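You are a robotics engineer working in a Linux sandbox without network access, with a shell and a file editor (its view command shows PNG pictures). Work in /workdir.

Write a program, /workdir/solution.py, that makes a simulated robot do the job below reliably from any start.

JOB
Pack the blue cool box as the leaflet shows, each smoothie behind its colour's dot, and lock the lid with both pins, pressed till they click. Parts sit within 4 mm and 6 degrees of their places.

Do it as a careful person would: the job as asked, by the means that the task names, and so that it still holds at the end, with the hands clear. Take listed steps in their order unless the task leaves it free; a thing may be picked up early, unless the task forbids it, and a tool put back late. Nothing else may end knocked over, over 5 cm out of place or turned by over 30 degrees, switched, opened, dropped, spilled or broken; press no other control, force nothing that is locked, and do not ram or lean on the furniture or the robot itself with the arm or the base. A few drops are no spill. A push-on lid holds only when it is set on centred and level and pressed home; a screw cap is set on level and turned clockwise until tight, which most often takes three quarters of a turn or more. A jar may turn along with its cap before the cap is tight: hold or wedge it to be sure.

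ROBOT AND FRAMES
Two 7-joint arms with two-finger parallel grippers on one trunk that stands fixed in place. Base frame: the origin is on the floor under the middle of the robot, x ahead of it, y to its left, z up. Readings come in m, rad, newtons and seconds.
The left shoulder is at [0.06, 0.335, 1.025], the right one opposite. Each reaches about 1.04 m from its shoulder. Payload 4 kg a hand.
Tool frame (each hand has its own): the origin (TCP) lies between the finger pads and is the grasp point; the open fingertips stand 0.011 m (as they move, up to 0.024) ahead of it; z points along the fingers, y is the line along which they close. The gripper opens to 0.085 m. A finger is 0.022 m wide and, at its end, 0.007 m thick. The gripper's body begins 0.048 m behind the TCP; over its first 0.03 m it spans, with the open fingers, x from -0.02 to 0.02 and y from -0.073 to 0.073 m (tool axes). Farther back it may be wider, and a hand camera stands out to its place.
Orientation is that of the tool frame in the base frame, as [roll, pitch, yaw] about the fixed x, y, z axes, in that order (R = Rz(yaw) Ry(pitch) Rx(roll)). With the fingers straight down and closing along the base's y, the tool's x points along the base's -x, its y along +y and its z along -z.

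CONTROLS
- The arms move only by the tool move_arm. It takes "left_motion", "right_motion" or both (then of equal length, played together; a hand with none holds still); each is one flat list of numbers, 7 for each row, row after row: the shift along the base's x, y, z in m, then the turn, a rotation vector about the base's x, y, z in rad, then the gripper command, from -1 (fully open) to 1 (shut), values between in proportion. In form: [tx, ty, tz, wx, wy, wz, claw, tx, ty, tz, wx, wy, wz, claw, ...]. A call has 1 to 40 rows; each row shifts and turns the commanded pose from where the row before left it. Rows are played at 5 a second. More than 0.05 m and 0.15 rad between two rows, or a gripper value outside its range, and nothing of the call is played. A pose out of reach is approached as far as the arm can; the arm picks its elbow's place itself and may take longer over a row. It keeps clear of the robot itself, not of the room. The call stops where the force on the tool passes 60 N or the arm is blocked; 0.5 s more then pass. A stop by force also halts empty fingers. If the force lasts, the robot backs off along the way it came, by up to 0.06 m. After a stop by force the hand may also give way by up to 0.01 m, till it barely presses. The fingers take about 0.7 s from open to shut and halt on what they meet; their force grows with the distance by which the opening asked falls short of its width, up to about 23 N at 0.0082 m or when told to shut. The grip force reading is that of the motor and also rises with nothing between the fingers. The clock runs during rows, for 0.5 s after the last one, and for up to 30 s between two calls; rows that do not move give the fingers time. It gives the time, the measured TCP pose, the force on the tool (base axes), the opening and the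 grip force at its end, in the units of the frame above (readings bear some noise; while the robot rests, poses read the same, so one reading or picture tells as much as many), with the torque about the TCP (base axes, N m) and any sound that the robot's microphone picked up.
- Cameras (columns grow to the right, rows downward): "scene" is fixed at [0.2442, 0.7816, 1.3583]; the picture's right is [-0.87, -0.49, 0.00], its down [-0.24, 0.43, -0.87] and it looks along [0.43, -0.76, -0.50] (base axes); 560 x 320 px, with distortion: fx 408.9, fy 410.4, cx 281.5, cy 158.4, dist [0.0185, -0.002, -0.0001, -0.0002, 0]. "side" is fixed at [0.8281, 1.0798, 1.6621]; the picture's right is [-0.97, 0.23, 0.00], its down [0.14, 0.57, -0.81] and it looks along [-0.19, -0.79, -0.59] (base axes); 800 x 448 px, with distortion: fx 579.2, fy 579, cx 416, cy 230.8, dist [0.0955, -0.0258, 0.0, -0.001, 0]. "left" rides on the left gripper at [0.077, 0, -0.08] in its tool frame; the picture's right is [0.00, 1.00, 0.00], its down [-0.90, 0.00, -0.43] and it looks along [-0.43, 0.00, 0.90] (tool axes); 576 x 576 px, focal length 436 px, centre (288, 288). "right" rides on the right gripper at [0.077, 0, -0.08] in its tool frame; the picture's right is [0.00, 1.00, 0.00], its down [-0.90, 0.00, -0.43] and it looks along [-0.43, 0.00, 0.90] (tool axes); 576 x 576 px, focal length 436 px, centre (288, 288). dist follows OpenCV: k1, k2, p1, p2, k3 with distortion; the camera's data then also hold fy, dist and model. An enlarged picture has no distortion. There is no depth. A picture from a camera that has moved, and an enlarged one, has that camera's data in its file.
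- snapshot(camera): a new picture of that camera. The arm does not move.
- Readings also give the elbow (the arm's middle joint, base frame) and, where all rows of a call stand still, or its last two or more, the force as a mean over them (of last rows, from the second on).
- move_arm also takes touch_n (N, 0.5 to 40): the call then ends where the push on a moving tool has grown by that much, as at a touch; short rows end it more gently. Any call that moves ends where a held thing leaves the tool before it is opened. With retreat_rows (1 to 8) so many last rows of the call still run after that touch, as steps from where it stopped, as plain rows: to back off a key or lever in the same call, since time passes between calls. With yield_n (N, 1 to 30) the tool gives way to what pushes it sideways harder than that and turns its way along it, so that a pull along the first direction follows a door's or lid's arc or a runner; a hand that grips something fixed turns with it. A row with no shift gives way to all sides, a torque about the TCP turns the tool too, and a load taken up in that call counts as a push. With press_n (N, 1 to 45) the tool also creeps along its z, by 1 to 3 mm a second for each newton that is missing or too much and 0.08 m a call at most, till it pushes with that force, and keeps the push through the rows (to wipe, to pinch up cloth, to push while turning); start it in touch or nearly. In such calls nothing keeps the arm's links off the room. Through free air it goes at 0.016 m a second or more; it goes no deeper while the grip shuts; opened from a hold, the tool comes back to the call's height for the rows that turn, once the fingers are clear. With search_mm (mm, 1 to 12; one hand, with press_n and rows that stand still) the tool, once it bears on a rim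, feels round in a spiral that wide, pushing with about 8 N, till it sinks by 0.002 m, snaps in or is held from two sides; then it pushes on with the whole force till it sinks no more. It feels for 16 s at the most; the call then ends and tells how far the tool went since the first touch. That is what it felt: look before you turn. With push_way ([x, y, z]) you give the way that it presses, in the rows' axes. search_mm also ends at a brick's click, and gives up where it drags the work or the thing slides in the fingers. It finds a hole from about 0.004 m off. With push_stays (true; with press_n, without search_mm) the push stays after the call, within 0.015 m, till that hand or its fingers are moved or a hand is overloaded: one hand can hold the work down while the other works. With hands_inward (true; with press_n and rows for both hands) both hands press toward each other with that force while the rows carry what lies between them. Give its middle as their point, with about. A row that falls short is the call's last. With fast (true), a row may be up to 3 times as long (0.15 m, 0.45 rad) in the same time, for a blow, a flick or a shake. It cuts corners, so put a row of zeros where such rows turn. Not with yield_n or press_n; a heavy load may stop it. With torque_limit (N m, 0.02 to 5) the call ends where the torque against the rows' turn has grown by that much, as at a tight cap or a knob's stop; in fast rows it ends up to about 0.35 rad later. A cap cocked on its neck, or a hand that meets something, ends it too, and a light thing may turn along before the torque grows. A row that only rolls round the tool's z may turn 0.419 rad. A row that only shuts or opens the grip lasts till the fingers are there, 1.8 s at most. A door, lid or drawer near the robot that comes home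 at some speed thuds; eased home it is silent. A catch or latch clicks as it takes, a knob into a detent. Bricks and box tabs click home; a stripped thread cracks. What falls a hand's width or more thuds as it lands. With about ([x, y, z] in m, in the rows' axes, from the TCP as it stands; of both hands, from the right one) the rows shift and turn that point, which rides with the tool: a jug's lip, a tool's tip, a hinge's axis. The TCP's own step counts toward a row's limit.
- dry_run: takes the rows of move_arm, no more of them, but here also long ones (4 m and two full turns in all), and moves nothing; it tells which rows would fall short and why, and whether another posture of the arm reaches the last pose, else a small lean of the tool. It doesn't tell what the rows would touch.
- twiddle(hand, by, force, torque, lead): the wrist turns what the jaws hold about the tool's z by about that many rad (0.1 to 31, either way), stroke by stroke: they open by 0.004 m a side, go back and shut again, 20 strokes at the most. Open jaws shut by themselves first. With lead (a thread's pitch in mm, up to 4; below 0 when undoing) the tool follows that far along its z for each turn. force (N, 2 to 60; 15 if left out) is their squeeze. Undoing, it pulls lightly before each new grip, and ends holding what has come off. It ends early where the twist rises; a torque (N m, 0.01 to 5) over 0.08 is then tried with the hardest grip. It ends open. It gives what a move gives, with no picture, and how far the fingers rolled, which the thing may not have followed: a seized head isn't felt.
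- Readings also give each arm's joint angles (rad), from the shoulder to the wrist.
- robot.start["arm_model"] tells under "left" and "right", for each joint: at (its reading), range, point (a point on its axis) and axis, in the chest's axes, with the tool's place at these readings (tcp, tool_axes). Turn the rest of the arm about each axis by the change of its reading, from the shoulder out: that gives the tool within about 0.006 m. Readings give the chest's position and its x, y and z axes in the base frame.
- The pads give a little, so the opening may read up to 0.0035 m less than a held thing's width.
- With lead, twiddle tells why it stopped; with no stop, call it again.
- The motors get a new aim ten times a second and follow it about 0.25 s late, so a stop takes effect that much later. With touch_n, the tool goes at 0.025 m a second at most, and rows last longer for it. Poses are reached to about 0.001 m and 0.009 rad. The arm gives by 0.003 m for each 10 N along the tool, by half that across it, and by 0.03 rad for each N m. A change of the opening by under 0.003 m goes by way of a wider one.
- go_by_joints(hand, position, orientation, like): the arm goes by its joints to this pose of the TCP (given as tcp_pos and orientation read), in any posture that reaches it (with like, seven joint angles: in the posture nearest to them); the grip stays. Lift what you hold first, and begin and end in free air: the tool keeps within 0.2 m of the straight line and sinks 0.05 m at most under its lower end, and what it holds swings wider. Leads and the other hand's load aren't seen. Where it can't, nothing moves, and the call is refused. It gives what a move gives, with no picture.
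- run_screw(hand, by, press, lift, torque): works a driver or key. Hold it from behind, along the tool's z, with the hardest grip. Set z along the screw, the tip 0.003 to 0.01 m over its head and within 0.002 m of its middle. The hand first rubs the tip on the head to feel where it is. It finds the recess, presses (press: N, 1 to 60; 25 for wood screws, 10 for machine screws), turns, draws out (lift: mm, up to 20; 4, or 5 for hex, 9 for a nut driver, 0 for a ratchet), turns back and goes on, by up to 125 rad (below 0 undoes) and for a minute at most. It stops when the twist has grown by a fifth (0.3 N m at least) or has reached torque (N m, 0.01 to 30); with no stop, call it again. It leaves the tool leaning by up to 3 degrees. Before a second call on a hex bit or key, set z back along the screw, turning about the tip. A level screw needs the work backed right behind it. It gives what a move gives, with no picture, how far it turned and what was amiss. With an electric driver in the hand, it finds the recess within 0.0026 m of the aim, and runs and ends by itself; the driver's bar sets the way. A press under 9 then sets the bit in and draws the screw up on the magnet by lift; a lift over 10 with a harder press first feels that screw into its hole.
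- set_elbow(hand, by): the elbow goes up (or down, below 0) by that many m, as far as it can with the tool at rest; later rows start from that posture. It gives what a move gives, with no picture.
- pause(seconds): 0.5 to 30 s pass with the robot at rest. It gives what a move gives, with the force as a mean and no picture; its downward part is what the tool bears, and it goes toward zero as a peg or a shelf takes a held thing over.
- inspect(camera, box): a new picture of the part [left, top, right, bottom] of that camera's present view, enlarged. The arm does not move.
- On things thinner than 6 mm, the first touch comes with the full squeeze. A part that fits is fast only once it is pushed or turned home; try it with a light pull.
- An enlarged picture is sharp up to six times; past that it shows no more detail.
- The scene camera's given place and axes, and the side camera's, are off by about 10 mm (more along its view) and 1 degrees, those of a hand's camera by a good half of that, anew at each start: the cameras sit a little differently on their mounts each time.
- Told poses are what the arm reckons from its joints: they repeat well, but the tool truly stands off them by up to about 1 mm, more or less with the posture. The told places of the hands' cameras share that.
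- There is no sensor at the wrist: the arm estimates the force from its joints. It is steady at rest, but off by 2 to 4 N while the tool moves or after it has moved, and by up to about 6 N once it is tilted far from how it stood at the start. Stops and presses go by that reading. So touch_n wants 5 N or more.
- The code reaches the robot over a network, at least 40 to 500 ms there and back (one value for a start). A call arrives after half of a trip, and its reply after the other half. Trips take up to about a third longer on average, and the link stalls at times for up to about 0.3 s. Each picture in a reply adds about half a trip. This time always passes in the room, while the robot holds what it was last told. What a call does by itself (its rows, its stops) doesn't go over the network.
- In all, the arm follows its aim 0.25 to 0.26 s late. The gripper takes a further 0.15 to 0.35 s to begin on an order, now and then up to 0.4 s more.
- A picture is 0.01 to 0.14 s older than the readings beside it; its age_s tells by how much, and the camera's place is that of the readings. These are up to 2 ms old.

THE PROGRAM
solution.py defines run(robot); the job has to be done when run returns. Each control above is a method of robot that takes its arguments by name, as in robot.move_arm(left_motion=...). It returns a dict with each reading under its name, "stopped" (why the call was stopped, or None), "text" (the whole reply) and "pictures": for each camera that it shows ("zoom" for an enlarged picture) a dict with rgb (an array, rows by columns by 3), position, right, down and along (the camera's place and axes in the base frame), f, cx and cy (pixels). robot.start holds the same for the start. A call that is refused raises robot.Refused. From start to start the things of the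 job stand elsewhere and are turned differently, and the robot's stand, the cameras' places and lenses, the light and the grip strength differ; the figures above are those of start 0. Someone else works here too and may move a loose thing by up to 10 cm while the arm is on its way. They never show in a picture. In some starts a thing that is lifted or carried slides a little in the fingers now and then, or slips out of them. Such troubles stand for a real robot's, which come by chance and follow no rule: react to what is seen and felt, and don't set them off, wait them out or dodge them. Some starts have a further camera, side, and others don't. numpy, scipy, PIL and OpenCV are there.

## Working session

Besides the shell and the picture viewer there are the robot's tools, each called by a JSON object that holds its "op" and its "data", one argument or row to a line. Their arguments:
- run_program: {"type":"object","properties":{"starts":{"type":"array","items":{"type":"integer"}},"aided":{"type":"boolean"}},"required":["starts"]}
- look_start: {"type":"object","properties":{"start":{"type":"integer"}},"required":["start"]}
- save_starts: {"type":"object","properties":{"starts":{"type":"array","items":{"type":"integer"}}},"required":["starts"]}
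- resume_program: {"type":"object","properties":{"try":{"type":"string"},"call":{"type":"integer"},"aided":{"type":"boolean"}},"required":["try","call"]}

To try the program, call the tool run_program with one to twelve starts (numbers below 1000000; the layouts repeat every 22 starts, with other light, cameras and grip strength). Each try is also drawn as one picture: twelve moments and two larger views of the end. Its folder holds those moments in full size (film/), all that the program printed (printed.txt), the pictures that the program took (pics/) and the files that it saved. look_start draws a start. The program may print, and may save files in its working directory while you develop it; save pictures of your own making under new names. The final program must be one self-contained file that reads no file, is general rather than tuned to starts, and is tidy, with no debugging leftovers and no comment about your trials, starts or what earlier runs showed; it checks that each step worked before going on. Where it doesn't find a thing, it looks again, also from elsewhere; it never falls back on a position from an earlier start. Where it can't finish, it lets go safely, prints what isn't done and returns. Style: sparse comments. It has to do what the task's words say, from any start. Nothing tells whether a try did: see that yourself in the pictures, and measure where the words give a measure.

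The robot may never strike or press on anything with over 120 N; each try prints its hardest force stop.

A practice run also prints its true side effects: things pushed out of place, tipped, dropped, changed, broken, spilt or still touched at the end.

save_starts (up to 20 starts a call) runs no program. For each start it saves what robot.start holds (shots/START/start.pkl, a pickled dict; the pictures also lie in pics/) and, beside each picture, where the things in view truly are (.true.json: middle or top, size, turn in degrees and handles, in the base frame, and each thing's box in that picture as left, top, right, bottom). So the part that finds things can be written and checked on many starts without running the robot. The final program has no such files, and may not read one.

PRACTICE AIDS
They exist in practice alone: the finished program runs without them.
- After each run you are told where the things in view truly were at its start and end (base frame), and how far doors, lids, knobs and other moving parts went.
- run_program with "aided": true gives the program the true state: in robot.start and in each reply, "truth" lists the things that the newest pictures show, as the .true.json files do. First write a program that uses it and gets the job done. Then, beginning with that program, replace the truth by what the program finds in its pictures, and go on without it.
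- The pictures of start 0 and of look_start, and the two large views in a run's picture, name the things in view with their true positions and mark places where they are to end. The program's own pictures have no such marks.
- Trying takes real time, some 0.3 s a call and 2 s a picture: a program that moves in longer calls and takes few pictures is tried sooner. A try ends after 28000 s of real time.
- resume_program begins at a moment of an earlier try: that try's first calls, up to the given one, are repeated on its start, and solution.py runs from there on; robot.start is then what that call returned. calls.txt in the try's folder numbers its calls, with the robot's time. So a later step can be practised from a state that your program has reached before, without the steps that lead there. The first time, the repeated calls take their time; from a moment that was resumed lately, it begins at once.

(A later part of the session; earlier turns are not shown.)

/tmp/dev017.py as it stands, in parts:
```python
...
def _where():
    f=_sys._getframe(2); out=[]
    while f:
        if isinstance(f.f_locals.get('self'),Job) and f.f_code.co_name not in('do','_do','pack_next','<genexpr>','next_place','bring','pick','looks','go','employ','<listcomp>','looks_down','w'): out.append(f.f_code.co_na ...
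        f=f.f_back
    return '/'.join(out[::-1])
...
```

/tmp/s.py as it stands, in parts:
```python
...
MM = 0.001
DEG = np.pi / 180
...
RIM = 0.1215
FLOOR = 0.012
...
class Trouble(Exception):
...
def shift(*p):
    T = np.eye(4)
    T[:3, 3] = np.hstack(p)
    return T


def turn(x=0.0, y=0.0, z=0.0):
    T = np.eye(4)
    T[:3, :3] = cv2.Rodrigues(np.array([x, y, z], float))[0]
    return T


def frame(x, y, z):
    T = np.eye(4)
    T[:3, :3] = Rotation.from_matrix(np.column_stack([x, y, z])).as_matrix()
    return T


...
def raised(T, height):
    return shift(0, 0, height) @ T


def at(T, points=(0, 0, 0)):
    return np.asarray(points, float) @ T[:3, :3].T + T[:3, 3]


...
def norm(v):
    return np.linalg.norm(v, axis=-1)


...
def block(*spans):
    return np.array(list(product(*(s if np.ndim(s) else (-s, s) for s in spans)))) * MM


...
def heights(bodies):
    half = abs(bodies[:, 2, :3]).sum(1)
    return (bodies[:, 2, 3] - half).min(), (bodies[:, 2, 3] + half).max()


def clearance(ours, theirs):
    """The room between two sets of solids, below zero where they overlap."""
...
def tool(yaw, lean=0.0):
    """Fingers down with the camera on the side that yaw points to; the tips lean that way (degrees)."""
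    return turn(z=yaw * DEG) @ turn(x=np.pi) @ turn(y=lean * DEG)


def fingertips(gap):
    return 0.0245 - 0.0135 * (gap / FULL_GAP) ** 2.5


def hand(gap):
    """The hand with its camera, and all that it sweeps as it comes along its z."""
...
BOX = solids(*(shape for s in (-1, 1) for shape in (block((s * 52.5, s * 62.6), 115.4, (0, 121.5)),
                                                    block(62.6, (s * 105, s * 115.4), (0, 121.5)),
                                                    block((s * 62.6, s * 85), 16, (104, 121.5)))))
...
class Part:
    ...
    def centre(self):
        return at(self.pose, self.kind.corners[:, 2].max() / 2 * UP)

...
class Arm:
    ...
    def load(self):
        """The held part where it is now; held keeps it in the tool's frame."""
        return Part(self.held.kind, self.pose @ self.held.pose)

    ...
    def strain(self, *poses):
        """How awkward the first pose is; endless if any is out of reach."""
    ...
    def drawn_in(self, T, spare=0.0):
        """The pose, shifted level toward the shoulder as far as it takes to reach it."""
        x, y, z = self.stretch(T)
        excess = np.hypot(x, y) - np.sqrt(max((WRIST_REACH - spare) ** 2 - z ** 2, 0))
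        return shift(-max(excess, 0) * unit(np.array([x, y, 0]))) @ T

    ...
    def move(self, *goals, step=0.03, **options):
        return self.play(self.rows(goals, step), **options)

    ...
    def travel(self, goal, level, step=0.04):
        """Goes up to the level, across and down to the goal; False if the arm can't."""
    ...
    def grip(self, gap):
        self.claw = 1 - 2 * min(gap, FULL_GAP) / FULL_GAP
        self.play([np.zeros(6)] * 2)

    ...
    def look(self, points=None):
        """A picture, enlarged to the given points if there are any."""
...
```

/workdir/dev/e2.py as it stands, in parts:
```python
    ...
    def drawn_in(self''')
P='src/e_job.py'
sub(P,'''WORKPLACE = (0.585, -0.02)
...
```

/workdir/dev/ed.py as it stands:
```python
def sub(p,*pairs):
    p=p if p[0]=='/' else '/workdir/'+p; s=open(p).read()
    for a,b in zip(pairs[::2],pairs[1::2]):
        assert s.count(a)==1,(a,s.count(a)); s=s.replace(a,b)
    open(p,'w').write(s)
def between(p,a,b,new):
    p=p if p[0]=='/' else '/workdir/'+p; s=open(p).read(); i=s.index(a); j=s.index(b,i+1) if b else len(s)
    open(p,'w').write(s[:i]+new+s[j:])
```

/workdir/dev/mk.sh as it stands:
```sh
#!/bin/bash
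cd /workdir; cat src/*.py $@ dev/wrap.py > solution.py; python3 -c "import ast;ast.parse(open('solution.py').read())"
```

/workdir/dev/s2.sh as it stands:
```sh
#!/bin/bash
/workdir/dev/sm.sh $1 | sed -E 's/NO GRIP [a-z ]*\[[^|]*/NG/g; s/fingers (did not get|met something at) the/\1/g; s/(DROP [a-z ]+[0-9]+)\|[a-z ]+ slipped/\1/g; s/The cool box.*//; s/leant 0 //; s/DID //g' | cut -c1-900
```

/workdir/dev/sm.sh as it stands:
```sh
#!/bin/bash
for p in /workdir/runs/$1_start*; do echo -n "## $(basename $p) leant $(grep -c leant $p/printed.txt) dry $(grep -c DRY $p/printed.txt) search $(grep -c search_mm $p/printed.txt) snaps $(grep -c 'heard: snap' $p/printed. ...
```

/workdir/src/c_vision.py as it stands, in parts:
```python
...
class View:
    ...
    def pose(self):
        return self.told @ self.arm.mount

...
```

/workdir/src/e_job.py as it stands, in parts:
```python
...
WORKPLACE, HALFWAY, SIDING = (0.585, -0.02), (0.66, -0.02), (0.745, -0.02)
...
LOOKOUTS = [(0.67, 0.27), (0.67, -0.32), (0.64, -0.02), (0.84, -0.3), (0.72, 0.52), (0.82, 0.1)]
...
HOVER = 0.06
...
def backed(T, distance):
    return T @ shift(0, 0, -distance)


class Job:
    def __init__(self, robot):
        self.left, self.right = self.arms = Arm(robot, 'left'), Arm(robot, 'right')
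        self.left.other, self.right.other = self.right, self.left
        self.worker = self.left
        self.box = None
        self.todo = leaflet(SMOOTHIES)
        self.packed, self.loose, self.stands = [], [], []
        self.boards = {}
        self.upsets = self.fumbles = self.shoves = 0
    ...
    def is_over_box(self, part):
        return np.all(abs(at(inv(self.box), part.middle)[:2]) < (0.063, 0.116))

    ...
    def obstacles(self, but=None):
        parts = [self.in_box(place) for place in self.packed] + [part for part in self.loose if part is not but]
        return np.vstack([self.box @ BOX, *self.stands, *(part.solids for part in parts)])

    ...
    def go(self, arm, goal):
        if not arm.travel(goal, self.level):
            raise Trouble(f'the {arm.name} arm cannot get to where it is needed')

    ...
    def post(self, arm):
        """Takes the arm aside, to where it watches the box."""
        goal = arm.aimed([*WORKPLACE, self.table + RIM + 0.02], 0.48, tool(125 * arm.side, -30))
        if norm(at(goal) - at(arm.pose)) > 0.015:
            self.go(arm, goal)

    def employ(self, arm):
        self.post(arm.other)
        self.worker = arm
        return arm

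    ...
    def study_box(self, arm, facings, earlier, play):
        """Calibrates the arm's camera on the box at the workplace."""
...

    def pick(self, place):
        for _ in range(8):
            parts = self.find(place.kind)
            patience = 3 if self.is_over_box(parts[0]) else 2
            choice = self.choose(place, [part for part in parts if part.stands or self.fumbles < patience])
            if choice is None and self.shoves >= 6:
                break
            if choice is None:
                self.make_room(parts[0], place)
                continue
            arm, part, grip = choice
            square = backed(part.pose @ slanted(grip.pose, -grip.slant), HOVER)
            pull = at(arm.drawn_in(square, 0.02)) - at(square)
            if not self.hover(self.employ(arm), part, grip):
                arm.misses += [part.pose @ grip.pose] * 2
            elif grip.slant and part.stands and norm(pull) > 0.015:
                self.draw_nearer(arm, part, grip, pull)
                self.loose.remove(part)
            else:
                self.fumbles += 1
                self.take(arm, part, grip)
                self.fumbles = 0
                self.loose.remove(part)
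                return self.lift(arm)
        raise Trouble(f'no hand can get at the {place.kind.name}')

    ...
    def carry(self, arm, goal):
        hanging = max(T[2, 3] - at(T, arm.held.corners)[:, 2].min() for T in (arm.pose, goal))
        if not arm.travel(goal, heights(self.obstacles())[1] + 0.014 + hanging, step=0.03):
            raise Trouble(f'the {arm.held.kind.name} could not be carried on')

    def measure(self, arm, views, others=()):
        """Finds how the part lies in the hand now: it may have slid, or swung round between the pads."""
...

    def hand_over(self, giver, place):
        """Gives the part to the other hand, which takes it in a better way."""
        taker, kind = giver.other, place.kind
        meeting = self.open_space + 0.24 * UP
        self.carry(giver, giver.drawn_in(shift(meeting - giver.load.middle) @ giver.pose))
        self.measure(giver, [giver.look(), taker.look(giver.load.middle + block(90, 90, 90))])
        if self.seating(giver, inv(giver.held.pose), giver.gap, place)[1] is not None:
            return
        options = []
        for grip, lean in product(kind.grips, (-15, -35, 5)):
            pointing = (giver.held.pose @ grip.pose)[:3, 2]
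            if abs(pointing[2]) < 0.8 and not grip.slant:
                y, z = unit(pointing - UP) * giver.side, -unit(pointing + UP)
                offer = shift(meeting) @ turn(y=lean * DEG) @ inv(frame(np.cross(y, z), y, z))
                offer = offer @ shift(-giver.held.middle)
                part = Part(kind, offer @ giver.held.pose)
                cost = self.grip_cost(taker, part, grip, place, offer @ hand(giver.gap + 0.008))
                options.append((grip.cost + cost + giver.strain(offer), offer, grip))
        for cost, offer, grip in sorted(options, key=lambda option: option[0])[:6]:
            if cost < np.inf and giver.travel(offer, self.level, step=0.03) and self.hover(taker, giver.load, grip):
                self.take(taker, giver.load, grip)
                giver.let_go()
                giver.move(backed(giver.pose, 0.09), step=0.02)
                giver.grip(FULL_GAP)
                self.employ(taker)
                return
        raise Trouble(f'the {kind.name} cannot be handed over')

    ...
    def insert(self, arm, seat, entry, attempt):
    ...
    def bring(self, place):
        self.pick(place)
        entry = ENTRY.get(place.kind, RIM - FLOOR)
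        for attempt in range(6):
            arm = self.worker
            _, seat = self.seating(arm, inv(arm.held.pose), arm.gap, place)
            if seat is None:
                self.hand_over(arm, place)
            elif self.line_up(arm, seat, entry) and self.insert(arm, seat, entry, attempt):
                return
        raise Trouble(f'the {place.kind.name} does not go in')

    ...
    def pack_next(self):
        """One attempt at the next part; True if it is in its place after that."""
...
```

View /workdir/dev/a.png

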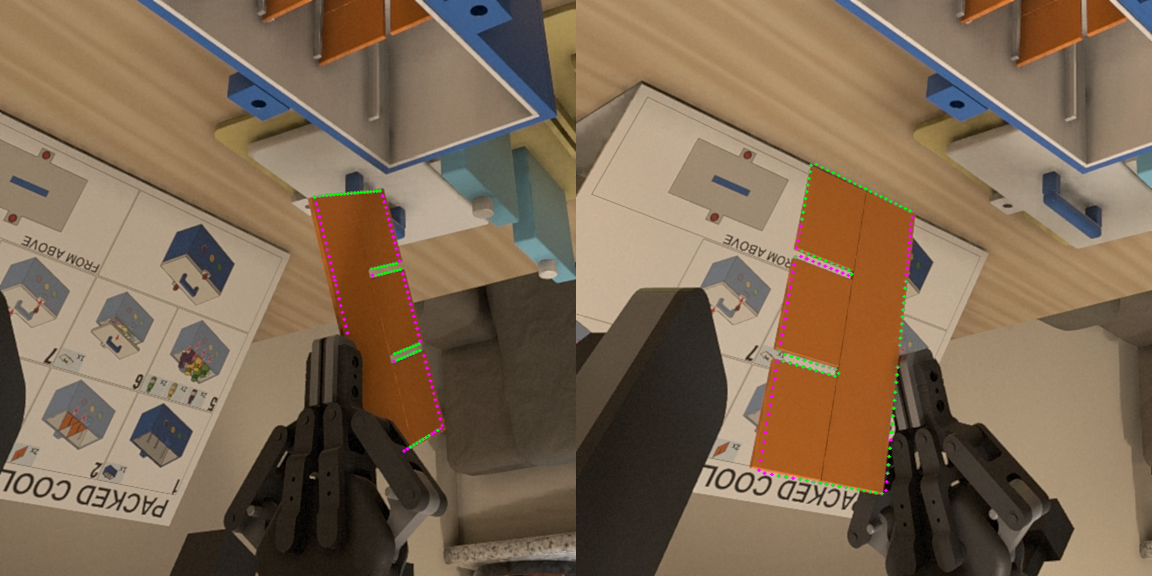

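```bash
cd /workdir && python3 - <<'EOF'
import sys; sys.path.insert(0,'dev')
from ed import *
sub('src/e_job.py','''        hanging = max(T[2, 3] - at(T, arm.held.corners)[:, 2].min() for T in (arm.pose, goal))
        if not arm.travel(goal, heights(self.obstacles())[1] + 0.014 + hanging, step=0.03):
''','''        hanging = max(T[2, 3] - at(T, arm.held.corners)[:, 2].min() for T in (arm.pose, goal))
        swung = min(hanging + 0.03, norm(arm.held.corners).max())
        if not arm.travel(goal, heights(self.obstacles())[1] + 0.014 + swung, step=0.03):
''','''    def hand_over(self, giver, place):''','''    def measure_aloft(self, arm):
        self.measure(arm, [arm.look(), arm.other.look(arm.load.middle + block(90, 90, 90))])

    def hand_over(self, giver, place):''','''        self.measure(giver, [giver.look(), taker.look(giver.load.middle + block(90, 90, 90))])
''','''        self.measure_aloft(giver)
''','''                self.employ(taker)
                return
''','''                return self.measure_aloft(self.employ(taker))
''','for attempt in range(6):','for attempt in range(8):')
EOF
dev/mk.sh
```

```text
(no output)
```

{"op": "run_program", "data": {
  "starts": [46,52,53,54,55,56,57,58],
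  "aided": true
}}

```text
start 46: the program ran to its end; ended at 770 s after 469 calls; force stops 0; side effects: none; picture: runs/020_start46/film.png
truly, at the start (base frame, m): blue cool box middle [0.808, -0.023, 0.801], turned -89.0 degrees; short divider middle [0.592, 0.34, 0.785], turned -95.0 degrees; short divider middle [0.582, 0.204, 0.785], turned -95.0 degrees; long divider middle [0.542, 0.276, 0.785], turned -95.0 degrees; ice pack middle [0.643, 0.336, 0.799], turned -5.0 degrees; ice pack middle [0.632, 0.2, 0.799], turned -5.0 degrees; green smoothie bottle middle [0.579, -0.252, 0.799], turned -84.0 degrees; green smoothie bottle middle [0.664, -0.243, 0.799], turned -84.0 degrees; yellow smoothie bottle middle [0.589, -0.337, 0.799], turned -84.0 degrees; yellow smoothie bottle middle [0.673, -0.327, 0.799], turned -84.0 degrees; purple smoothie bottle middle [0.598, -0.421, 0.799], turned -84.0 degrees; purple smoothie bottle middle [0.683, -0.412, 0.799], turned -84.0 degrees; cool box lid middle [0.769, 0.258, 0.772], turned -95.0 degrees; locking pin middle [0.766, -0.259, 0.766], turned -84.0 degrees; locking pin middle [0.774, -0.329, 0.766], turned -84.0 degrees
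truly, at the end (base frame, m): blue cool box middle [0.586, -0.02, 0.801], turned -90.0 degrees; short divider middle [0.586, 0.006, 0.79], turned -180.0 degrees; short divider middle [0.586, -0.046, 0.79], turned 0.0 degrees; long divider middle [0.587, -0.021, 0.79], turned -90.0 degrees; ice pack middle [0.585, 0.074, 0.804], turned -90.0 degrees; ice pack middle [0.587, -0.115, 0.804], turned -90.0 degrees; green smoothie bottle middle [0.559, 0.034, 0.804], turned -84.0 degrees; green smoothie bottle middle [0.613, 0.034, 0.804], turned -53.0 degrees; yellow smoothie bottle middle [0.56, -0.019, 0.804], turned -83.0 degrees; yellow smoothie bottle middle [0.613, -0.019, 0.804], turned -82.0 degrees; purple smoothie bottle middle [0.56, -0.073, 0.804], turned -84.0 degrees; purple smoothie bottle middle [0.612, -0.071, 0.804], turned -82.0 degrees; cool box lid middle [0.585, -0.02, 0.881], turned -90.0 degrees; locking pin middle [0.512, -0.02, 0.867], turned -84.0 degrees; locking pin middle [0.659, -0.019, 0.867], turned -83.0 degrees
                                                                                                                                                                                                                                                                                                                                                                                                                                                                                                                                                                                                                                                                                                                                                                                                                                                                                                                                                                                                                                                                                                                                                                                                                                                                                                                                                                                          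                                                                                                                                                                                                                                                                                                                                                                                                                                                                                                                                                                                                                                                                                                                                                                                                                                                                                                                                                                                                                                                                                                                                                                                                      end

start 52: the program ran to its end; ended at 679 s after 468 calls; force stops 0; side effects: none; picture: runs/020_start52/film.png
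truly, at the start (base frame, m): blue cool box middle [0.801, 0.018, 0.801], turned -85.0 degrees; short divider middle [0.591, 0.375, 0.785], turned -89.0 degrees; short divider middle [0.593, 0.239, 0.785], turned -89.0 degrees; long divider middle [0.547, 0.306, 0.785], turned -89.0 degrees; ice pack middle [0.642, 0.376, 0.799], turned 1.0 degrees; ice pack middle [0.644, 0.24, 0.799], turned 1.0 degrees; green smoothie bottle middle [0.571, -0.236, 0.799], turned -87.0 degrees; green smoothie bottle middle [0.656, -0.232, 0.799], turned -87.0 degrees; yellow smoothie bottle middle [0.574, -0.321, 0.799], turned -87.0 degrees; yellow smoothie bottle middle [0.659, -0.317, 0.799], turned -87.0 degrees; purple smoothie bottle middle [0.578, -0.406, 0.799], turned -87.0 degrees; purple smoothie bottle middle [0.663, -0.402, 0.799], turned -87.0 degrees; cool box lid middle [0.775, 0.31, 0.772], turned -89.0 degrees; locking pin middle [0.757, -0.256, 0.766], turned -87.0 degrees; locking pin middle [0.76, -0.326, 0.766], turned -87.0 degrees
truly, at the end (base frame, m): blue cool box middle [0.587, -0.018, 0.801], turned -89.0 degrees; short divider middle [0.587, 0.009, 0.79], turned -179.0 degrees; short divider middle [0.588, -0.043, 0.79], turned 1.0 degrees; long divider middle [0.588, -0.017, 0.79], turned -89.0 degrees; ice pack middle [0.586, 0.075, 0.804], turned -89.0 degrees; ice pack middle [0.589, -0.113, 0.804], turned -89.0 degrees; green smoothie bottle middle [0.559, 0.036, 0.804], turned -87.0 degrees; green smoothie bottle middle [0.615, 0.035, 0.804], turned -57.0 degrees; yellow smoothie bottle middle [0.561, -0.018, 0.804], turned -87.0 degrees; yellow smoothie bottle middle [0.615, -0.016, 0.804], turned -86.0 degrees; purple smoothie bottle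 middle [0.562, -0.071, 0.804], turned -86.0 degrees; purple smoothie bottle middle [0.616, -0.07, 0.804], turned -86.0 degrees; cool box lid middle [0.587, -0.018, 0.881], turned -89.0 degrees; locking pin middle [0.514, -0.019, 0.867], turned -87.0 degrees; locking pin middle [0.661, -0.017, 0.867], turned -87.0 degrees
                                                                                                                                                                                                                                                                                                                                                                                                                                                                                                                                                                                                                                                                                                                                                                                                                                                                                                                                                                                                                                                                                                                                                                                                                                                                                                                                                                                                                                                                                                                                                                                                                                                                                                                                                                                                                                                                                                                                                                                                                                                                                                                                                            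                                                                                                                                                                                                                                                                                                                                                                                                                                    end

start 53: the program ran to its end; ended at 745 s after 456 calls; force stops 0; side effects: none; picture: runs/020_start53/film.png
truly, at the start (base frame, m): blue cool box middle [0.795, -0.033, 0.801], turned -98.0 degrees; short divider middle [0.595, 0.333, 0.785], turned -89.0 degrees; short divider middle [0.598, 0.197, 0.785], turned -89.0 degrees; long divider middle [0.552, 0.264, 0.785], turned -89.0 degrees; ice pack middle [0.646, 0.334, 0.799], turned 1.0 degrees; ice pack middle [0.649, 0.198, 0.799], turned 1.0 degrees; green smoothie bottle middle [0.581, -0.263, 0.799], turned -83.0 degrees; green smoothie bottle middle [0.666, -0.252, 0.799], turned -83.0 degrees; yellow smoothie bottle middle [0.592, -0.347, 0.799], turned -83.0 degrees; yellow smoothie bottle middle [0.677, -0.336, 0.799], turned -83.0 degrees; purple smoothie bottle middle [0.603, -0.431, 0.799], turned -83.0 degrees; purple smoothie bottle middle [0.688, -0.42, 0.799], turned -83.0 degrees; cool box lid middle [0.779, 0.269, 0.772], turned -89.0 degrees; locking pin middle [0.768, -0.266, 0.766], turned -83.0 degrees; locking pin middle [0.777, -0.336, 0.766], turned -83.0 degrees; cream packing board middle [0.707, -0.335, 0.751], turned -83.0 degrees
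truly, at the end (base frame, m): blue cool box middle [0.587, -0.019, 0.801], turned -90.0 degrees; short divider middle [0.586, 0.006, 0.79], turned 0.0 degrees; short divider middle [0.587, -0.046, 0.79], turned 0.0 degrees; long divider middle [0.586, -0.02, 0.79], turned -90.0 degrees; ice pack middle [0.587, 0.073, 0.804], turned -89.0 degrees; ice pack middle [0.587, -0.113, 0.804], turned -90.0 degrees; green smoothie bottle middle [0.56, 0.034, 0.804], turned -81.0 degrees; green smoothie bottle middle [0.614, 0.034, 0.804], turned -51.0 degrees; yellow smoothie bottle middle [0.558, -0.018, 0.804], turned -83.0 degrees; yellow smoothie bottle middle [0.614, -0.018, 0.804], turned -83.0 degrees; purple smoothie bottle middle [0.561, -0.071, 0.804], turned -80.0 degrees; purple smoothie bottle middle [0.615, -0.071, 0.804], turned -81.0 degrees; cool box lid middle [0.586, -0.019, 0.881], turned -90.0 degrees; locking pin middle [0.513, -0.02, 0.867], turned -79.0 degrees; locking pin middle [0.661, -0.019, 0.867], turned -83.0 degrees
                                                                                                                                                                                                                                                                                                                                                                                                                                                                                                                                                                                                                                                                                                                                                                                                                                                                                                                                                                                                                                                                                                                                                                                                                                                                                                                                                                                           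                                                                                                                                                                                                                                                                                                                                                                                                                                                                                                                                                                                                                                                                                                                                                                                                                                                                                                                                                                                                                                                                                                                                                                                                     end

start 54: the program ran to its end; ended at 666 s after 456 calls; force stops 0; side effects: none; picture: runs/020_start54/film.png
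truly, at the start (base frame, m): blue cool box middle [0.752, -0.014, 0.801], turned -84.0 degrees; short divider middle [0.588, 0.341, 0.785], turned -84.0 degrees; short divider middle [0.602, 0.205, 0.785], turned -84.0 degrees; long divider middle [0.55, 0.268, 0.785], turned -84.0 degrees; ice pack middle [0.639, 0.346, 0.799], turned 6.0 degrees; ice pack middle [0.652, 0.21, 0.799], turned 6.0 degrees; green smoothie bottle middle [0.608, -0.219, 0.799], turned -96.0 degrees; green smoothie bottle middle [0.693, -0.227, 0.799], turned -96.0 degrees; yellow smoothie bottle middle [0.6, -0.303, 0.799], turned -96.0 degrees; yellow smoothie bottle middle [0.685, -0.312, 0.799], turned -96.0 degrees; purple smoothie bottle middle [0.592, -0.388, 0.799], turned -96.0 degrees; purple smoothie bottle middle [0.676, -0.396, 0.799], turned -96.0 degrees; cool box lid middle [0.777, 0.291, 0.772], turned -84.0 degrees; locking pin middle [0.79, -0.265, 0.766], turned -96.0 degrees; locking pin middle [0.783, -0.335, 0.766], turned -96.0 degrees; yellow packing board middle [0.695, 0.283, 0.751], turned -84.0 degrees
truly, at the end (base frame, m): blue cool box middle [0.587, -0.018, 0.801], turned -89.0 degrees; short divider middle [0.588, 0.008, 0.79], turned 1.0 degrees; short divider middle [0.588, -0.044, 0.79], turned 0.0 degrees; long divider middle [0.588, -0.018, 0.79], turned -89.0 degrees; ice pack middle [0.586, 0.076, 0.804], turned -89.0 degrees; ice pack middle [0.589, -0.112, 0.804], turned -89.0 degrees; green smoothie bottle middle [0.56, 0.035, 0.804], turned -95.0 degrees; green smoothie bottle middle [0.613, 0.036, 0.804], turned -66.0 degrees; yellow smoothie bottle middle [0.561, -0.018, 0.804], turned -95.0 degrees; yellow smoothie bottle middle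 [0.615, -0.018, 0.804], turned -95.0 degrees; purple smoothie bottle middle [0.561, -0.071, 0.804], turned -95.0 degrees; purple smoothie bottle middle [0.614, -0.07, 0.804], turned -95.0 degrees; cool box lid middle [0.587, -0.019, 0.881], turned -90.0 degrees; locking pin middle [0.513, -0.019, 0.867], turned -96.0 degrees; locking pin middle [0.661, -0.017, 0.867], turned -96.0 degrees
                                                                                                                                                                                                                                                                                                                                                                                                                                                                                                                                                                                                                                                                                                                                                                                                                                                                                                                                                                                                                                                                                                                                                                                                                                                                                                                                                                                                                                                                                                                                                                                                                                                                                                                                                                                                                                                                                                                                                                                                                                                                                       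                                                                                                                                                                                                                                                                                                                                                                                                                                                                                                         end

start 55: the program ran to its end; ended at 782 s after 456 calls; force stops 0; side effects: none; picture: runs/020_start55/film.png
truly, at the start (base frame, m): blue cool box middle [0.791, -0.023, 0.801], turned -79.0 degrees; short divider middle [0.613, 0.375, 0.785], turned -100.0 degrees; short divider middle [0.59, 0.241, 0.785], turned -100.0 degrees; long divider middle [0.557, 0.316, 0.785], turned -100.0 degrees; ice pack middle [0.663, 0.367, 0.799], turned -10.0 degrees; ice pack middle [0.64, 0.233, 0.799], turned -10.0 degrees; green smoothie bottle middle [0.569, -0.238, 0.799], turned -88.0 degrees; green smoothie bottle middle [0.654, -0.236, 0.799], turned -88.0 degrees; yellow smoothie bottle middle [0.571, -0.323, 0.799], turned -88.0 degrees; yellow smoothie bottle middle [0.656, -0.321, 0.799], turned -88.0 degrees; purple smoothie bottle middle [0.574, -0.408, 0.799], turned -88.0 degrees; purple smoothie bottle middle [0.659, -0.406, 0.799], turned -88.0 degrees; cool box lid middle [0.782, 0.277, 0.772], turned -100.0 degrees; locking pin middle [0.755, -0.261, 0.766], turned -88.0 degrees; locking pin middle [0.757, -0.331, 0.766], turned -88.0 degrees; cream packing board middle [0.686, -0.323, 0.751], turned -88.0 degrees
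truly, at the end (base frame, m): blue cool box middle [0.586, -0.022, 0.801], turned -91.0 degrees; short divider middle [0.586, 0.004, 0.79], turned 179.0 degrees; short divider middle [0.586, -0.048, 0.79], turned 179.0 degrees; long divider middle [0.586, -0.022, 0.79], turned 90.0 degrees; ice pack middle [0.587, 0.072, 0.804], turned -91.0 degrees; ice pack middle [0.584, -0.115, 0.804], turned -91.0 degrees; green smoothie bottle middle [0.56, 0.032, 0.804], turned -89.0 degrees; green smoothie bottle middle [0.614, 0.031, 0.804], turned -59.0 degrees; yellow smoothie bottle middle [0.559, -0.021, 0.804], turned -89.0 degrees; yellow smoothie bottle middle [0.613, -0.021, 0.804], turned -89.0 degrees; purple smoothie bottle middle [0.559, -0.074, 0.804], turned -89.0 degrees; purple smoothie bottle middle [0.611, -0.075, 0.804], turned -89.0 degrees; cool box lid middle [0.586, -0.022, 0.881], turned 90.0 degrees; locking pin middle [0.512, -0.021, 0.867], turned -81.0 degrees; locking pin middle [0.66, -0.022, 0.867], turned -75.0 degrees
                                                                                                                                                                                                                                                                                                                                                                                                                                                                                                                                                                                                                                                                                                                                                                                                                                                                                                                                                                                                                                                                                                                                                                                                                                                                                                                                                                                        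                                                                                                                                                                                                                                                                                                                                                                                                                                                                                                                                                                                                                                                                                                                                                                                                                                                                                                                                                                                                                                                                                                                                                                                                        end

start 56: the program ran to its end; ended at 654 s after 455 calls; force stops 0; side effects: none; picture: runs/020_start56/film.png
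truly, at the start (base frame, m): blue cool box middle [0.757, -0.028, 0.801], turned -94.0 degrees; short divider middle [0.608, 0.353, 0.785], turned -95.0 degrees; short divider middle [0.597, 0.218, 0.785], turned -95.0 degrees; long divider middle [0.557, 0.289, 0.785], turned -95.0 degrees; ice pack middle [0.659, 0.349, 0.799], turned -5.0 degrees; ice pack middle [0.647, 0.213, 0.799], turned -5.0 degrees; green smoothie bottle middle [0.593, -0.236, 0.799], turned -88.0 degrees; green smoothie bottle middle [0.678, -0.233, 0.799], turned -88.0 degrees; yellow smoothie bottle middle [0.596, -0.321, 0.799], turned -88.0 degrees; yellow smoothie bottle middle [0.681, -0.318, 0.799], turned -88.0 degrees; purple smoothie bottle middle [0.599, -0.406, 0.799], turned -88.0 degrees; purple smoothie bottle middle [0.684, -0.403, 0.799], turned -88.0 degrees; cool box lid middle [0.784, 0.27, 0.772], turned -95.0 degrees; locking pin middle [0.779, -0.257, 0.766], turned -88.0 degrees; locking pin middle [0.782, -0.327, 0.766], turned -88.0 degrees; yellow packing board middle [0.703, 0.277, 0.751], turned -95.0 degrees
truly, at the end (base frame, m): blue cool box middle [0.587, -0.02, 0.801], turned -90.0 degrees; short divider middle [0.587, 0.006, 0.79], turned -180.0 degrees; short divider middle [0.587, -0.046, 0.79], turned 0.0 degrees; long divider middle [0.587, -0.021, 0.79], turned 90.0 degrees; ice pack middle [0.586, 0.073, 0.804], turned -89.0 degrees; ice pack middle [0.587, -0.114, 0.804], turned -90.0 degrees; green smoothie bottle middle [0.56, 0.034, 0.804], turned -88.0 degrees; green smoothie bottle middle [0.614, 0.034, 0.804], turned -57.0 degrees; yellow smoothie bottle middle [0.56, -0.019, 0.804], turned -88.0 degrees; yellow smoothie bottle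 middle [0.613, -0.019, 0.804], turned -88.0 degrees; purple smoothie bottle middle [0.561, -0.072, 0.804], turned -87.0 degrees; purple smoothie bottle middle [0.613, -0.072, 0.804], turned -86.0 degrees; cool box lid middle [0.586, -0.021, 0.881], turned 90.0 degrees; locking pin middle [0.513, -0.02, 0.867], turned -88.0 degrees; locking pin middle [0.661, -0.02, 0.867], turned -88.0 degrees
                                                                                                                                                                                                                                                                                                                                                                                                                                                                                                                                                                                                                                                                                                                                                                                                                                                                                                                                                                                                                                                                                                                                                                                                                                                                                                                                                                                                                                                                                                                                                                                                                                                                                                                                                                                                                                                                                                                                                                                                                                                                                  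                                                                                                                                                                                                                                                                                                                                                                                                                                                                                                              end

start 57: the program ran to its end; ended at 674 s after 454 calls; force stops 0; side effects: none; picture: runs/020_start57/film.png
truly, at the start (base frame, m): blue cool box middle [0.767, -0.021, 0.801], turned -95.0 degrees; short divider middle [0.599, 0.37, 0.785], turned -84.0 degrees; short divider middle [0.614, 0.235, 0.785], turned -84.0 degrees; long divider middle [0.562, 0.297, 0.785], turned -84.0 degrees; ice pack middle [0.65, 0.375, 0.799], turned 6.0 degrees; ice pack middle [0.665, 0.24, 0.799], turned 6.0 degrees; green smoothie bottle middle [0.595, -0.218, 0.799], turned -92.0 degrees; green smoothie bottle middle [0.679, -0.22, 0.799], turned -92.0 degrees; yellow smoothie bottle middle [0.592, -0.302, 0.799], turned -92.0 degrees; yellow smoothie bottle middle [0.677, -0.305, 0.799], turned -92.0 degrees; purple smoothie bottle middle [0.589, -0.387, 0.799], turned -92.0 degrees; purple smoothie bottle middle [0.674, -0.39, 0.799], turned -92.0 degrees; cool box lid middle [0.788, 0.322, 0.772], turned -84.0 degrees; locking pin middle [0.779, -0.251, 0.766], turned -92.0 degrees; locking pin middle [0.776, -0.321, 0.766], turned -92.0 degrees; yellow packing board middle [0.707, 0.313, 0.751], turned -84.0 degrees
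truly, at the end (base frame, m): blue cool box middle [0.587, -0.019, 0.801], turned -90.0 degrees; short divider middle [0.588, -0.045, 0.79], turned 0.0 degrees; short divider middle [0.588, 0.007, 0.79], turned 0.0 degrees; long divider middle [0.587, -0.019, 0.79], turned -89.0 degrees; ice pack middle [0.587, 0.076, 0.804], turned -90.0 degrees; ice pack middle [0.588, -0.112, 0.804], turned -90.0 degrees; green smoothie bottle middle [0.56, 0.034, 0.804], turned -91.0 degrees; green smoothie bottle middle [0.614, 0.035, 0.804], turned -62.0 degrees; yellow smoothie bottle middle [0.562, -0.018, 0.804], turned -92.0 degrees; yellow smoothie bottle middle [0.616, -0.019, 0.804], turned -91.0 degrees; purple smoothie bottle middle [0.561, -0.07, 0.804], turned -91.0 degrees; purple smoothie bottle middle [0.614, -0.071, 0.804], turned -91.0 degrees; cool box lid middle [0.588, -0.02, 0.881], turned -90.0 degrees; locking pin middle [0.513, -0.019, 0.867], turned -92.0 degrees; locking pin middle [0.661, -0.018, 0.867], turned -92.0 degrees
                                                                                                                                                                                                                                                                                                                                                                                                                                                                                                                                                                                                                                                                                                                                                                                                                                                                                                                                                                                                                                                                                                                                                                                                                                                                                                                                                                                           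                                                                                                                                                                                                                                                                                                                                                                                                                                                                                                                                                                                                                                                                                                                                                                                                                                                                                                                                                                                                                                                                                                                                                                                                     end

start 58: the program ran to its end; ended at 848 s after 507 calls; force stops 0; side effects: none; picture: runs/020_start58/film.png
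truly, at the start (base frame, m): blue cool box middle [0.78, 0.002, 0.801], turned -92.0 degrees; short divider middle [0.593, 0.358, 0.785], turned -82.0 degrees; short divider middle [0.611, 0.223, 0.785], turned -82.0 degrees; long divider middle [0.557, 0.285, 0.785], turned -82.0 degrees; ice pack middle [0.643, 0.365, 0.799], turned 8.0 degrees; ice pack middle [0.661, 0.23, 0.799], turned 8.0 degrees; green smoothie bottle middle [0.584, -0.221, 0.799], turned -93.0 degrees; green smoothie bottle middle [0.669, -0.226, 0.799], turned -93.0 degrees; yellow smoothie bottle middle [0.58, -0.306, 0.799], turned -93.0 degrees; yellow smoothie bottle middle [0.665, -0.31, 0.799], turned -93.0 degrees; purple smoothie bottle middle [0.575, -0.391, 0.799], turned -93.0 degrees; purple smoothie bottle middle [0.66, -0.395, 0.799], turned -93.0 degrees; cool box lid middle [0.783, 0.315, 0.772], turned -82.0 degrees; locking pin middle [0.767, -0.259, 0.766], turned -93.0 degrees; locking pin middle [0.764, -0.329, 0.766], turned -93.0 degrees
truly, at the end (base frame, m): blue cool box middle [0.588, -0.017, 0.801], turned -89.0 degrees; short divider middle [0.587, 0.009, 0.79], turned 0.0 degrees; short divider middle [0.588, -0.043, 0.79], turned 1.0 degrees; long divider middle [0.587, -0.017, 0.79], turned -90.0 degrees; ice pack middle [0.587, 0.077, 0.804], turned -89.0 degrees; ice pack middle [0.589, -0.111, 0.804], turned -89.0 degrees; green smoothie bottle middle [0.56, 0.037, 0.804], turned -93.0 degrees; green smoothie bottle middle [0.614, 0.038, 0.804], turned -63.0 degrees; yellow smoothie bottle middle [0.561, -0.016, 0.804], turned -93.0 degrees; yellow smoothie bottle middle [0.615, -0.015, 0.804], turned -93.0 degrees; purple smoothie bottle middle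 [0.561, -0.07, 0.804], turned -103.0 degrees; purple smoothie bottle middle [0.614, -0.069, 0.804], turned -97.0 degrees; cool box lid middle [0.588, -0.017, 0.881], turned -90.0 degrees; locking pin middle [0.514, -0.017, 0.867], turned -93.0 degrees; locking pin middle [0.662, -0.016, 0.867], turned -100.0 degrees
                                                                                                                                                                                                                                                                                                                                                                                                                                                                                                                                                                                                                                                                                                                                                                                                                                                                                                                                                                                                                                                                                                                                                                                                                                                                                                                                                                                                                                                                                                                                                                                                                                                                                                                                                                                                                                                                                                                                                                                                                                                                                                                                                                 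                                                                                                                                                                                                                                                                                                                                                                                                                               end
```

```bash
cd /workdir; cp -r src old/src_020; cat src/*.py > solution.py; dev/s2.sh 020; grep -E 'long div|JUMP' runs/020_start46/printed.txt | cut -c1-200 | head -12
```

```text
## 020_start46 dry 1 search 0 snaps 2: box is not where it was|draw_nearer|
## 020_start52 dry 1 search 1 snaps 2: draw_nearer|
## 020_start53 dry 1 search 0 snaps 2: draw_nearer|
## 020_start54 dry 1 search 0 snaps 2: draw_nearer|
## 020_start55 dry 1 search 0 snaps 2: draw_nearer|
## 020_start56 dry 0 search 0 snaps 2: draw_nearer|
## 020_start57 dry 0 search 0 snaps 2: draw_nearer|
## 020_start58 dry 1 search 0 snaps 2: purple slipped|draw_nearer|
 FOUND long divider [0.543 0.276 0.784] tilt 3.4 yaw 175.5 | err [ 0.6 -0.1 -1.3] true tilt 3 yaw -95.0
===== left long divider [0.543 0.276 0.784] tilt 3.4 yaw 175.5 | err [ 0.6 -0.1 -1.3] true tilt 3 yaw -95.0 grip [-0.  0. 79.] [ 0. -0. -1.] [0.003 0.016 0.    0.   ]
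 TRACK take/reach_for [34] share 0.82 moved [-0.6  0.6 -0. ] [-0.  -0.  -0.1] long divider [0.543 0.275 0.784] tilt 3.4 yaw 175.4 | err [ 1.1 -0.7 -1.3] true tilt 3 yaw -95.0
 TRACK line_up/measure [35, 36] share 0.80 moved [ 0.3 -0.5 -0.3] [ 0.1 -0.4  0.1] long divider [ 0.588 -0.021  0.914] tilt 0.4 yaw 180.0 | err [ 0.7 -0.3 -1. ] true tilt 0 yaw -90.0
 TRACK is_seated [37, 38, 39] share 0.55 moved [ 1.  -0.5  1.8] [ 0.1  0.4 -0.1] long divider [ 0.587 -0.021  0.791] tilt 0.4 yaw 0.0 | err [0.4 0.3 0.7] true tilt 0 yaw -90.0
SEATED long divider True
```

```bash
cd /workdir && grep -E 'NO GRIP|drag t.*_n' runs/017_start2/printed.txt | sed -E 's/ +/ /g; s/\(.*//; s/gap.*//' | cut -c1-150 | head -12; cd dev; cat > t31.py <<'EOF'
from env import *
for gap,y in((0,-.055),(0,0),(.044,-.008)):
  for sg in(-8,-2):
    print('gap',gap,'y',y,'slant',sg)
    for lean in(0,5,8,11,14,18):
        print('  lean',lean,[round(1000*clearance(shift(x0*MM,y,FLOOR+.011*np.sin(lean*DEG))@turn(x=sg*DEG)@shift(0,-gap/2-.007,0)@backed(tool(0,lean),fingertips(gap))@hand(gap),BOX)) for x0 in(0,10,15,20,25,30,35)])
EOF
python3 t31.py
```

```text
NO GRIP short divider [ 0.585 -0.033 0.753] tilt 89.6 yaw 165.5 | err [-1.8 1.5 -0.8] true tilt 90 yaw -104.0
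 #113 r make_room/drag t 243.9 [0.585, -0.033, 0.7799] [-3.14, -0.003, 0.525] F [-1.0, -1.1, 1.8] 
 #114 r make_room/drag t 245.0 [0.5926, -0.0232, 0.7798] [3.14, 0.0, 0.522] F [-3.9, -3.9, 7.0] 
NO GRIP short divider [ 0.586 -0.032 0.753] tilt 89.8 yaw 166.7 | err [-1.9 1.2 -0.9] true tilt 90 yaw -103.0
 #144 r make_room/drag t 359.0 [0.5861, -0.0314, 0.7798] [3.138, 0.003, 0.529] F [-0.9, -0.3, 0.8] 
 #145 r make_room/drag t 360.1 [0.588, -0.0196, 0.7798] [3.136, -0.003, 0.525] F [-1.6, -3.8, 6.9] 
NO GRIP short divider [ 0.584 -0.03 0.753] tilt 89.5 yaw 164.1 | err [-2.6 1.2 -1.1] true tilt 90 yaw -106.0
 #176 r make_room/drag t 474.9 [0.5832, -0.0297, 0.7799] [3.14, 0.003, 0.522] F [-1.5, 0.3, 1.3] 
 #177 r make_room/drag t 475.8 [0.5892, -0.023, 0.7797] [3.138, 0.001, 0.52] F [-4.9, -3.8, 7.5] 
NO GRIP short divider [ 0.585 -0.029 0.753] tilt 89.9 yaw 164.1 | err [-2.5 1.6 -1.2] true tilt 90 yaw -106.0
 #207 r make_room/drag t 588.8 [0.5838, -0.0299, 0.7799] [-3.141, 0.0, 0.523] F [-0.9, -0.6, 0.7] 
 #208 r make_room/drag t 589.8 [0.5893, -0.024, 0.7798] [3.138, 0.0, 0.522] F [-4.6, -5.0, 9.7] 
gap 0 y -0.055 slant -8
  lean 0 [-8, -8, -8, -6, -6, -6, -6]
  lean 5 [-10, -4, -4, -4, -4, -4, -4]
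  lean 8 [-12, -9, -4, -4, -4, -4, -4]
  lean 11 [-14, -15, -10, -5, -4, -4, -4]
  lean 14 [-15, -17, -17, -12, -7, -4, -4]
  lean 18 [-16, -19, -21, -21, -16, -11, -6]
gap 0 y -0.055 slant -2
  lean 0 [-11, -11, -11, -11, -11, -11, -11]
  lean 5 [-12, -12, -12, -12, -12, -12, -12]
  lean 8 [-12, -12, -12, -12, -12, -12, -12]
  lean 11 [-12, -12, -12, -12, -12, -12, -12]
  lean 14 [-12, -13, -14, -12, -12, -12, -12]
  lean 18 [-12, -15, -17, -18, -14, -12, -12]
gap 0 y 0 slant -8
  lean 0 [-8, -8, -8, -6, -6, -6, -6]
  lean 5 [-10, -3, -3, -3, -4, -3, -3]
  lean 8 [-12, -9, -4, 0, -1, -2, -2]
  lean 11 [-14, -15, -10, -5, -1, 1, 0]
  lean 14 [-15, -17, -17, -12, -7, -2, 3]
  lean 18 [-19, -19, -21, -21, -16, -11, -6]
gap 0 y 0 slant -2
  lean 0 [-5, -5, -5, -5, -5, -5, -5]
  lean 5 [-5, -2, -1, -1, -1, -1, -1]
  lean 8 [-8, -8, -3, 2, 1, 1, 1]
  lean 11 [-11, -11, -9, -5, 0, 3, 2]
  lean 14 [-14, -13, -14, -11, -6, -1, 4]
  lean 18 [-18, -19, -17, -18, -14, -10, -5]
gap 0.044 y -0.008 slant -8
  lean 0 [-7, -7, -7, -7, -7, -7, -7]
  lean 5 [-9, -2, -2, -3, -3, -3, -3]
  lean 8 [-11, -9, -4, 0, -1, -1, -1]
  lean 11 [-14, -15, -10, -5, 0, 1, 1]
  lean 14 [-19, -17, -16, -11, -6, -1, 3]
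  lean 18 [-22, -19, -21, -20, -15, -10, -5]
gap 0.044 y -0.008 slant -2
  lean 0 [-7, -7, -7, -3, -3, -3, -3]
  lean 5 [-7, -2, -3, -3, -3, -2, -1]
  lean 8 [-9, -8, -3, 0, -1, -1, -1]
  lean 11 [-13, -13, -9, -4, 0, 1, 1]
  lean 14 [-17, -15, -15, -11, -6, -1, 3]
  lean 18 [-21, -19, -18, -19, -14, -9, -5]
```

```bash
cd /workdir && python3 - <<'EOF'
import sys; sys.path.insert(0,'dev')
from ed import *
sub('src/e_job.py','''class Job:
''','''def prising(corner, facing, gap, angle, radius, slant):
    """The tool pose with a fingertip's outer edge on a ray that rises from the foot of an end wall."""
    tip = corner @ turn(x=-angle * DEG) @ shift(0, -radius, 0.001) @ turn(x=(angle + slant) * DEG)
    return tip @ shift(0, -gap / 2 - 0.007, 0.001) @ backed(facing, fingertips(gap))


class Job:
''','''    def pick(self, place):
''','''    def prise(self, part):
        """Tips a flat divider up against an end wall of the box, and catches it as it falls back."""
        options = []
        for arm, end, side in product(self.arms, (0, np.pi), (-1, 1)):
            corner, facing = self.box @ turn(z=end) @ shift(side * 0.015, 0.108, FLOOR), tool(90 - 90 * side, 7)
            cost = sum(arm.strain(prising(corner, facing, 0.044, angle, 0.1, 0.43 * angle)) for angle in (0, 84))
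            options.append((cost + 30 * abs(at(inv(corner), part.centre)).sum(), arm, corner, facing))
        _, arm, corner, facing = min(options, key=lambda option: option[0])
        self.employ(arm)
        for gap, far, slant in (0, -at(inv(corner), part.corners)[:, 1].min(), -9), (0.044, 0.102, -2):
            behind = prising(corner, facing, gap, 0, far + 0.004, slant)
            arm.grip(gap)
            if not gap:
                self.go(arm, raised(behind, RIM))
            arm.move(raised(behind, 0.015), raised(behind, -0.005), step=0.004, touch_n=6)
            floor = arm.pose[2, 3] - behind[2, 3] + 0.001
            if floor > 0.003:
                raise Trouble('the fingers met something in the box')
            corner = raised(corner, floor)
            arm.move(raised(behind, floor), prising(corner, facing, gap, 0, 0.1005, slant), step=0.005, touch_n=12)
            if not gap:
                arm.move(prising(corner, facing, 0.044, 5, 0.106, -2))
        arm.move(*(prising(corner, facing, 0.044, a, 0.1005, 0.45 * a - 2) for a in range(0, 85, 3)), touch_n=20)
        arm.move(backed(arm.pose, 0.006))
        arm.move(prising(corner, facing, 0.044, 67, 0.088, 36), step=0.004, touch_n=10)
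        arm.grip(0)
        if not 0.0012 < arm.gap < 0.008:
            raise Trouble(f'the fingers did not get the {part.kind.name}')
        R = inv(corner) @ part.pose
        flat = shift(-at(inv(self.box), at(corner))[0] * np.sign(corner[0, 0]), -0.0515, 0.0015) @ frame(*np.round(R[:3, :3]).T)
        held = inv(arm.pose) @ corner @ turn(x=-54 * DEG) @ flat @ shift(-part.kind.middle)
        arm.held, arm.origin = Part(part.kind, shift(0, -held[1, 3], 0) @ held), None
        arm.move(backed(arm.pose, HOVER), step=0.015)

    def pick(self, place):
''','''            if choice is None:
                self.make_room''','''            if choice is None and self.is_over_box(parts[0]) and parts[0].centre[2] < self.table + FLOOR + 0.008:
                self.shoves += 1
                self.loose.remove(parts[0])
                return self.prise(parts[0])
            if choice is None:
                self.make_room''')
EOF
cat > dev/res.py <<'EOF'

def _do(self):
    self.box=shift(WORKPLACE,.74)
    for arm in self.arms: arm.move(arm.drawn_in(raised(arm.pose,max(0,1.0-arm.pose[2,3]))))
    self.post(self.right)
    self.study_box(self.left,[tool(0,25),tool(-90,10),tool(90)],[],20)
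    self.study_box(self.right,[tool(10,30),tool(90,10),tool(-90)],[],1)
    self.upsets=1
    for _ in range(DONE): self.packed.append(self.todo.pop(0))
    self.todo=self.todo[:COUNT]; LOOKOUTS[:]=LOOKS
    while self.todo:
        if not any(self.pack_next() for _ in range(TRIES)): return print('SKIPPED')
Job.do=_do
_run0=run
def run(robot):
    robot.start=dict(robot.pause(seconds=.5),pictures={n:robot.snapshot(camera=n)['pictures'][n] for n in('left','right')})
    _run0(robot)
_play=Arm.play
def _pl(arm,rows,**k):
    r=_play(arm,rows,**k)
    if 'prise' in _where() and arm.pose[2,3]<.92: arm.look()
    return r
Arm.play=_pl
EOF
echo 'DONE=0;COUNT=1;TRIES=2;LOOKS=[(0.64,-0.02)]' > dev/p2.py; dev/mk.sh dev/p2.py dev/res.py; grep -n -E 'INJECTED|^   #7[4-9] ' runs/017_start2/printed.txt | cut -c1-80 | head
```

```text
74:   #74 l take t 124.2 [0.5816, 0.1995, 0.8262] [3.084, 0.0, -1.672] F [2.8, 0
75:INJECTED DROP short divider 12
76:   #76 l line_up/carry t 128.2 [0.5878, -0.0265, 0.9551] [3.141, 0.006, -0.13
78:   #77 l clear_hands t 129.5 [0.5878, -0.0265, 0.9606] [3.14, 0.004, -0.143] 
79:   #78 l clear_hands t 131.2 [0.5878, -0.0265, 0.9604] [3.14, 0.004, -0.143] 
80:   #79 r clear_hands t 132.2 [0.4201, -0.2555, 1.1212] [-3.14, 0.522, -2.18] 
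```

{"op": "resume_program", "data": {
  "try": "019_start2051",
  "call": 77,
  "aided": true
}}

```text
start 2051: the program ran to its end; ended at 274 s after 98 calls; force stops 0; side effects: none; picture: runs/021_start2051/film.png
truly, at the start (base frame, m): blue cool box middle [0.822, -0.034, 0.801], turned -90.0 degrees; short divider middle [0.614, 0.347, 0.785], turned -97.0 degrees; short divider middle [0.596, 0.212, 0.785], turned -97.0 degrees; long divider middle [0.561, 0.285, 0.785], turned -97.0 degrees; ice pack middle [0.664, 0.34, 0.799], turned -7.0 degrees; ice pack middle [0.647, 0.205, 0.799], turned -7.0 degrees; green smoothie bottle middle [0.571, -0.273, 0.799], turned -80.0 degrees; green smoothie bottle middle [0.655, -0.258, 0.799], turned -80.0 degrees; yellow smoothie bottle middle [0.586, -0.357, 0.799], turned -80.0 degrees; yellow smoothie bottle middle [0.67, -0.342, 0.799], turned -80.0 degrees; purple smoothie bottle middle [0.601, -0.44, 0.799], turned -80.0 degrees; purple smoothie bottle middle [0.685, -0.425, 0.799], turned -80.0 degrees; cool box lid middle [0.787, 0.256, 0.772], turned -97.0 degrees; locking pin middle [0.758, -0.268, 0.766], turned -80.0 degrees; locking pin middle [0.771, -0.337, 0.766], turned -80.0 degrees; cream packing board middle [0.7, -0.339, 0.751], turned -80.0 degrees
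truly, at the end (base frame, m): blue cool box middle [0.59, -0.018, 0.801], turned -89.0 degrees; short divider middle [0.614, 0.347, 0.785], turned -97.0 degrees; short divider middle [0.596, 0.085, 0.804], turned 105.0 degrees; long divider middle [0.561, 0.285, 0.785], turned -97.0 degrees; ice pack middle [0.664, 0.34, 0.799], turned -7.0 degrees; ice pack middle [0.647, 0.205, 0.799], turned -7.0 degrees; green smoothie bottle middle [0.571, -0.273, 0.799], turned -80.0 degrees; green smoothie bottle middle [0.655, -0.258, 0.799], turned -80.0 degrees; yellow smoothie bottle middle [0.586, -0.357, 0.799], turned -80.0 degrees; yellow smoothie bottle middle [0.67, -0.342, 0.799], turned -80.0 degrees; purple smoothie bottle middle [0.601, -0.44, 0.799], turned -80.0 degrees; purple smoothie bottle middle [0.685, -0.425, 0.799], turned -80.0 degrees; cool box lid middle [0.787, 0.256, 0.772], turned -97.0 degrees; locking pin middle [0.758, -0.268, 0.766], turned -80.0 degrees; locking pin middle [0.771, -0.337, 0.766], turned -80.0 degrees; yellow packing board middle [0.705, 0.266, 0.751], turned -97.0 degrees
                                                                                                                                                                                                                                                                                                                                                                                                                                                                                                                                                                                                                                                                                                                                                                                                                                                                                                                                                                                                                                                                                                                                                                                                                                                                                                                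                                                                                                                                                                                                                                                                                                                                                                                                                                                                                                                                                                                                                                                                                                                                                                                                                                                                                                                                                                                                                                                                                                                                                                                                                                                                                end
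```

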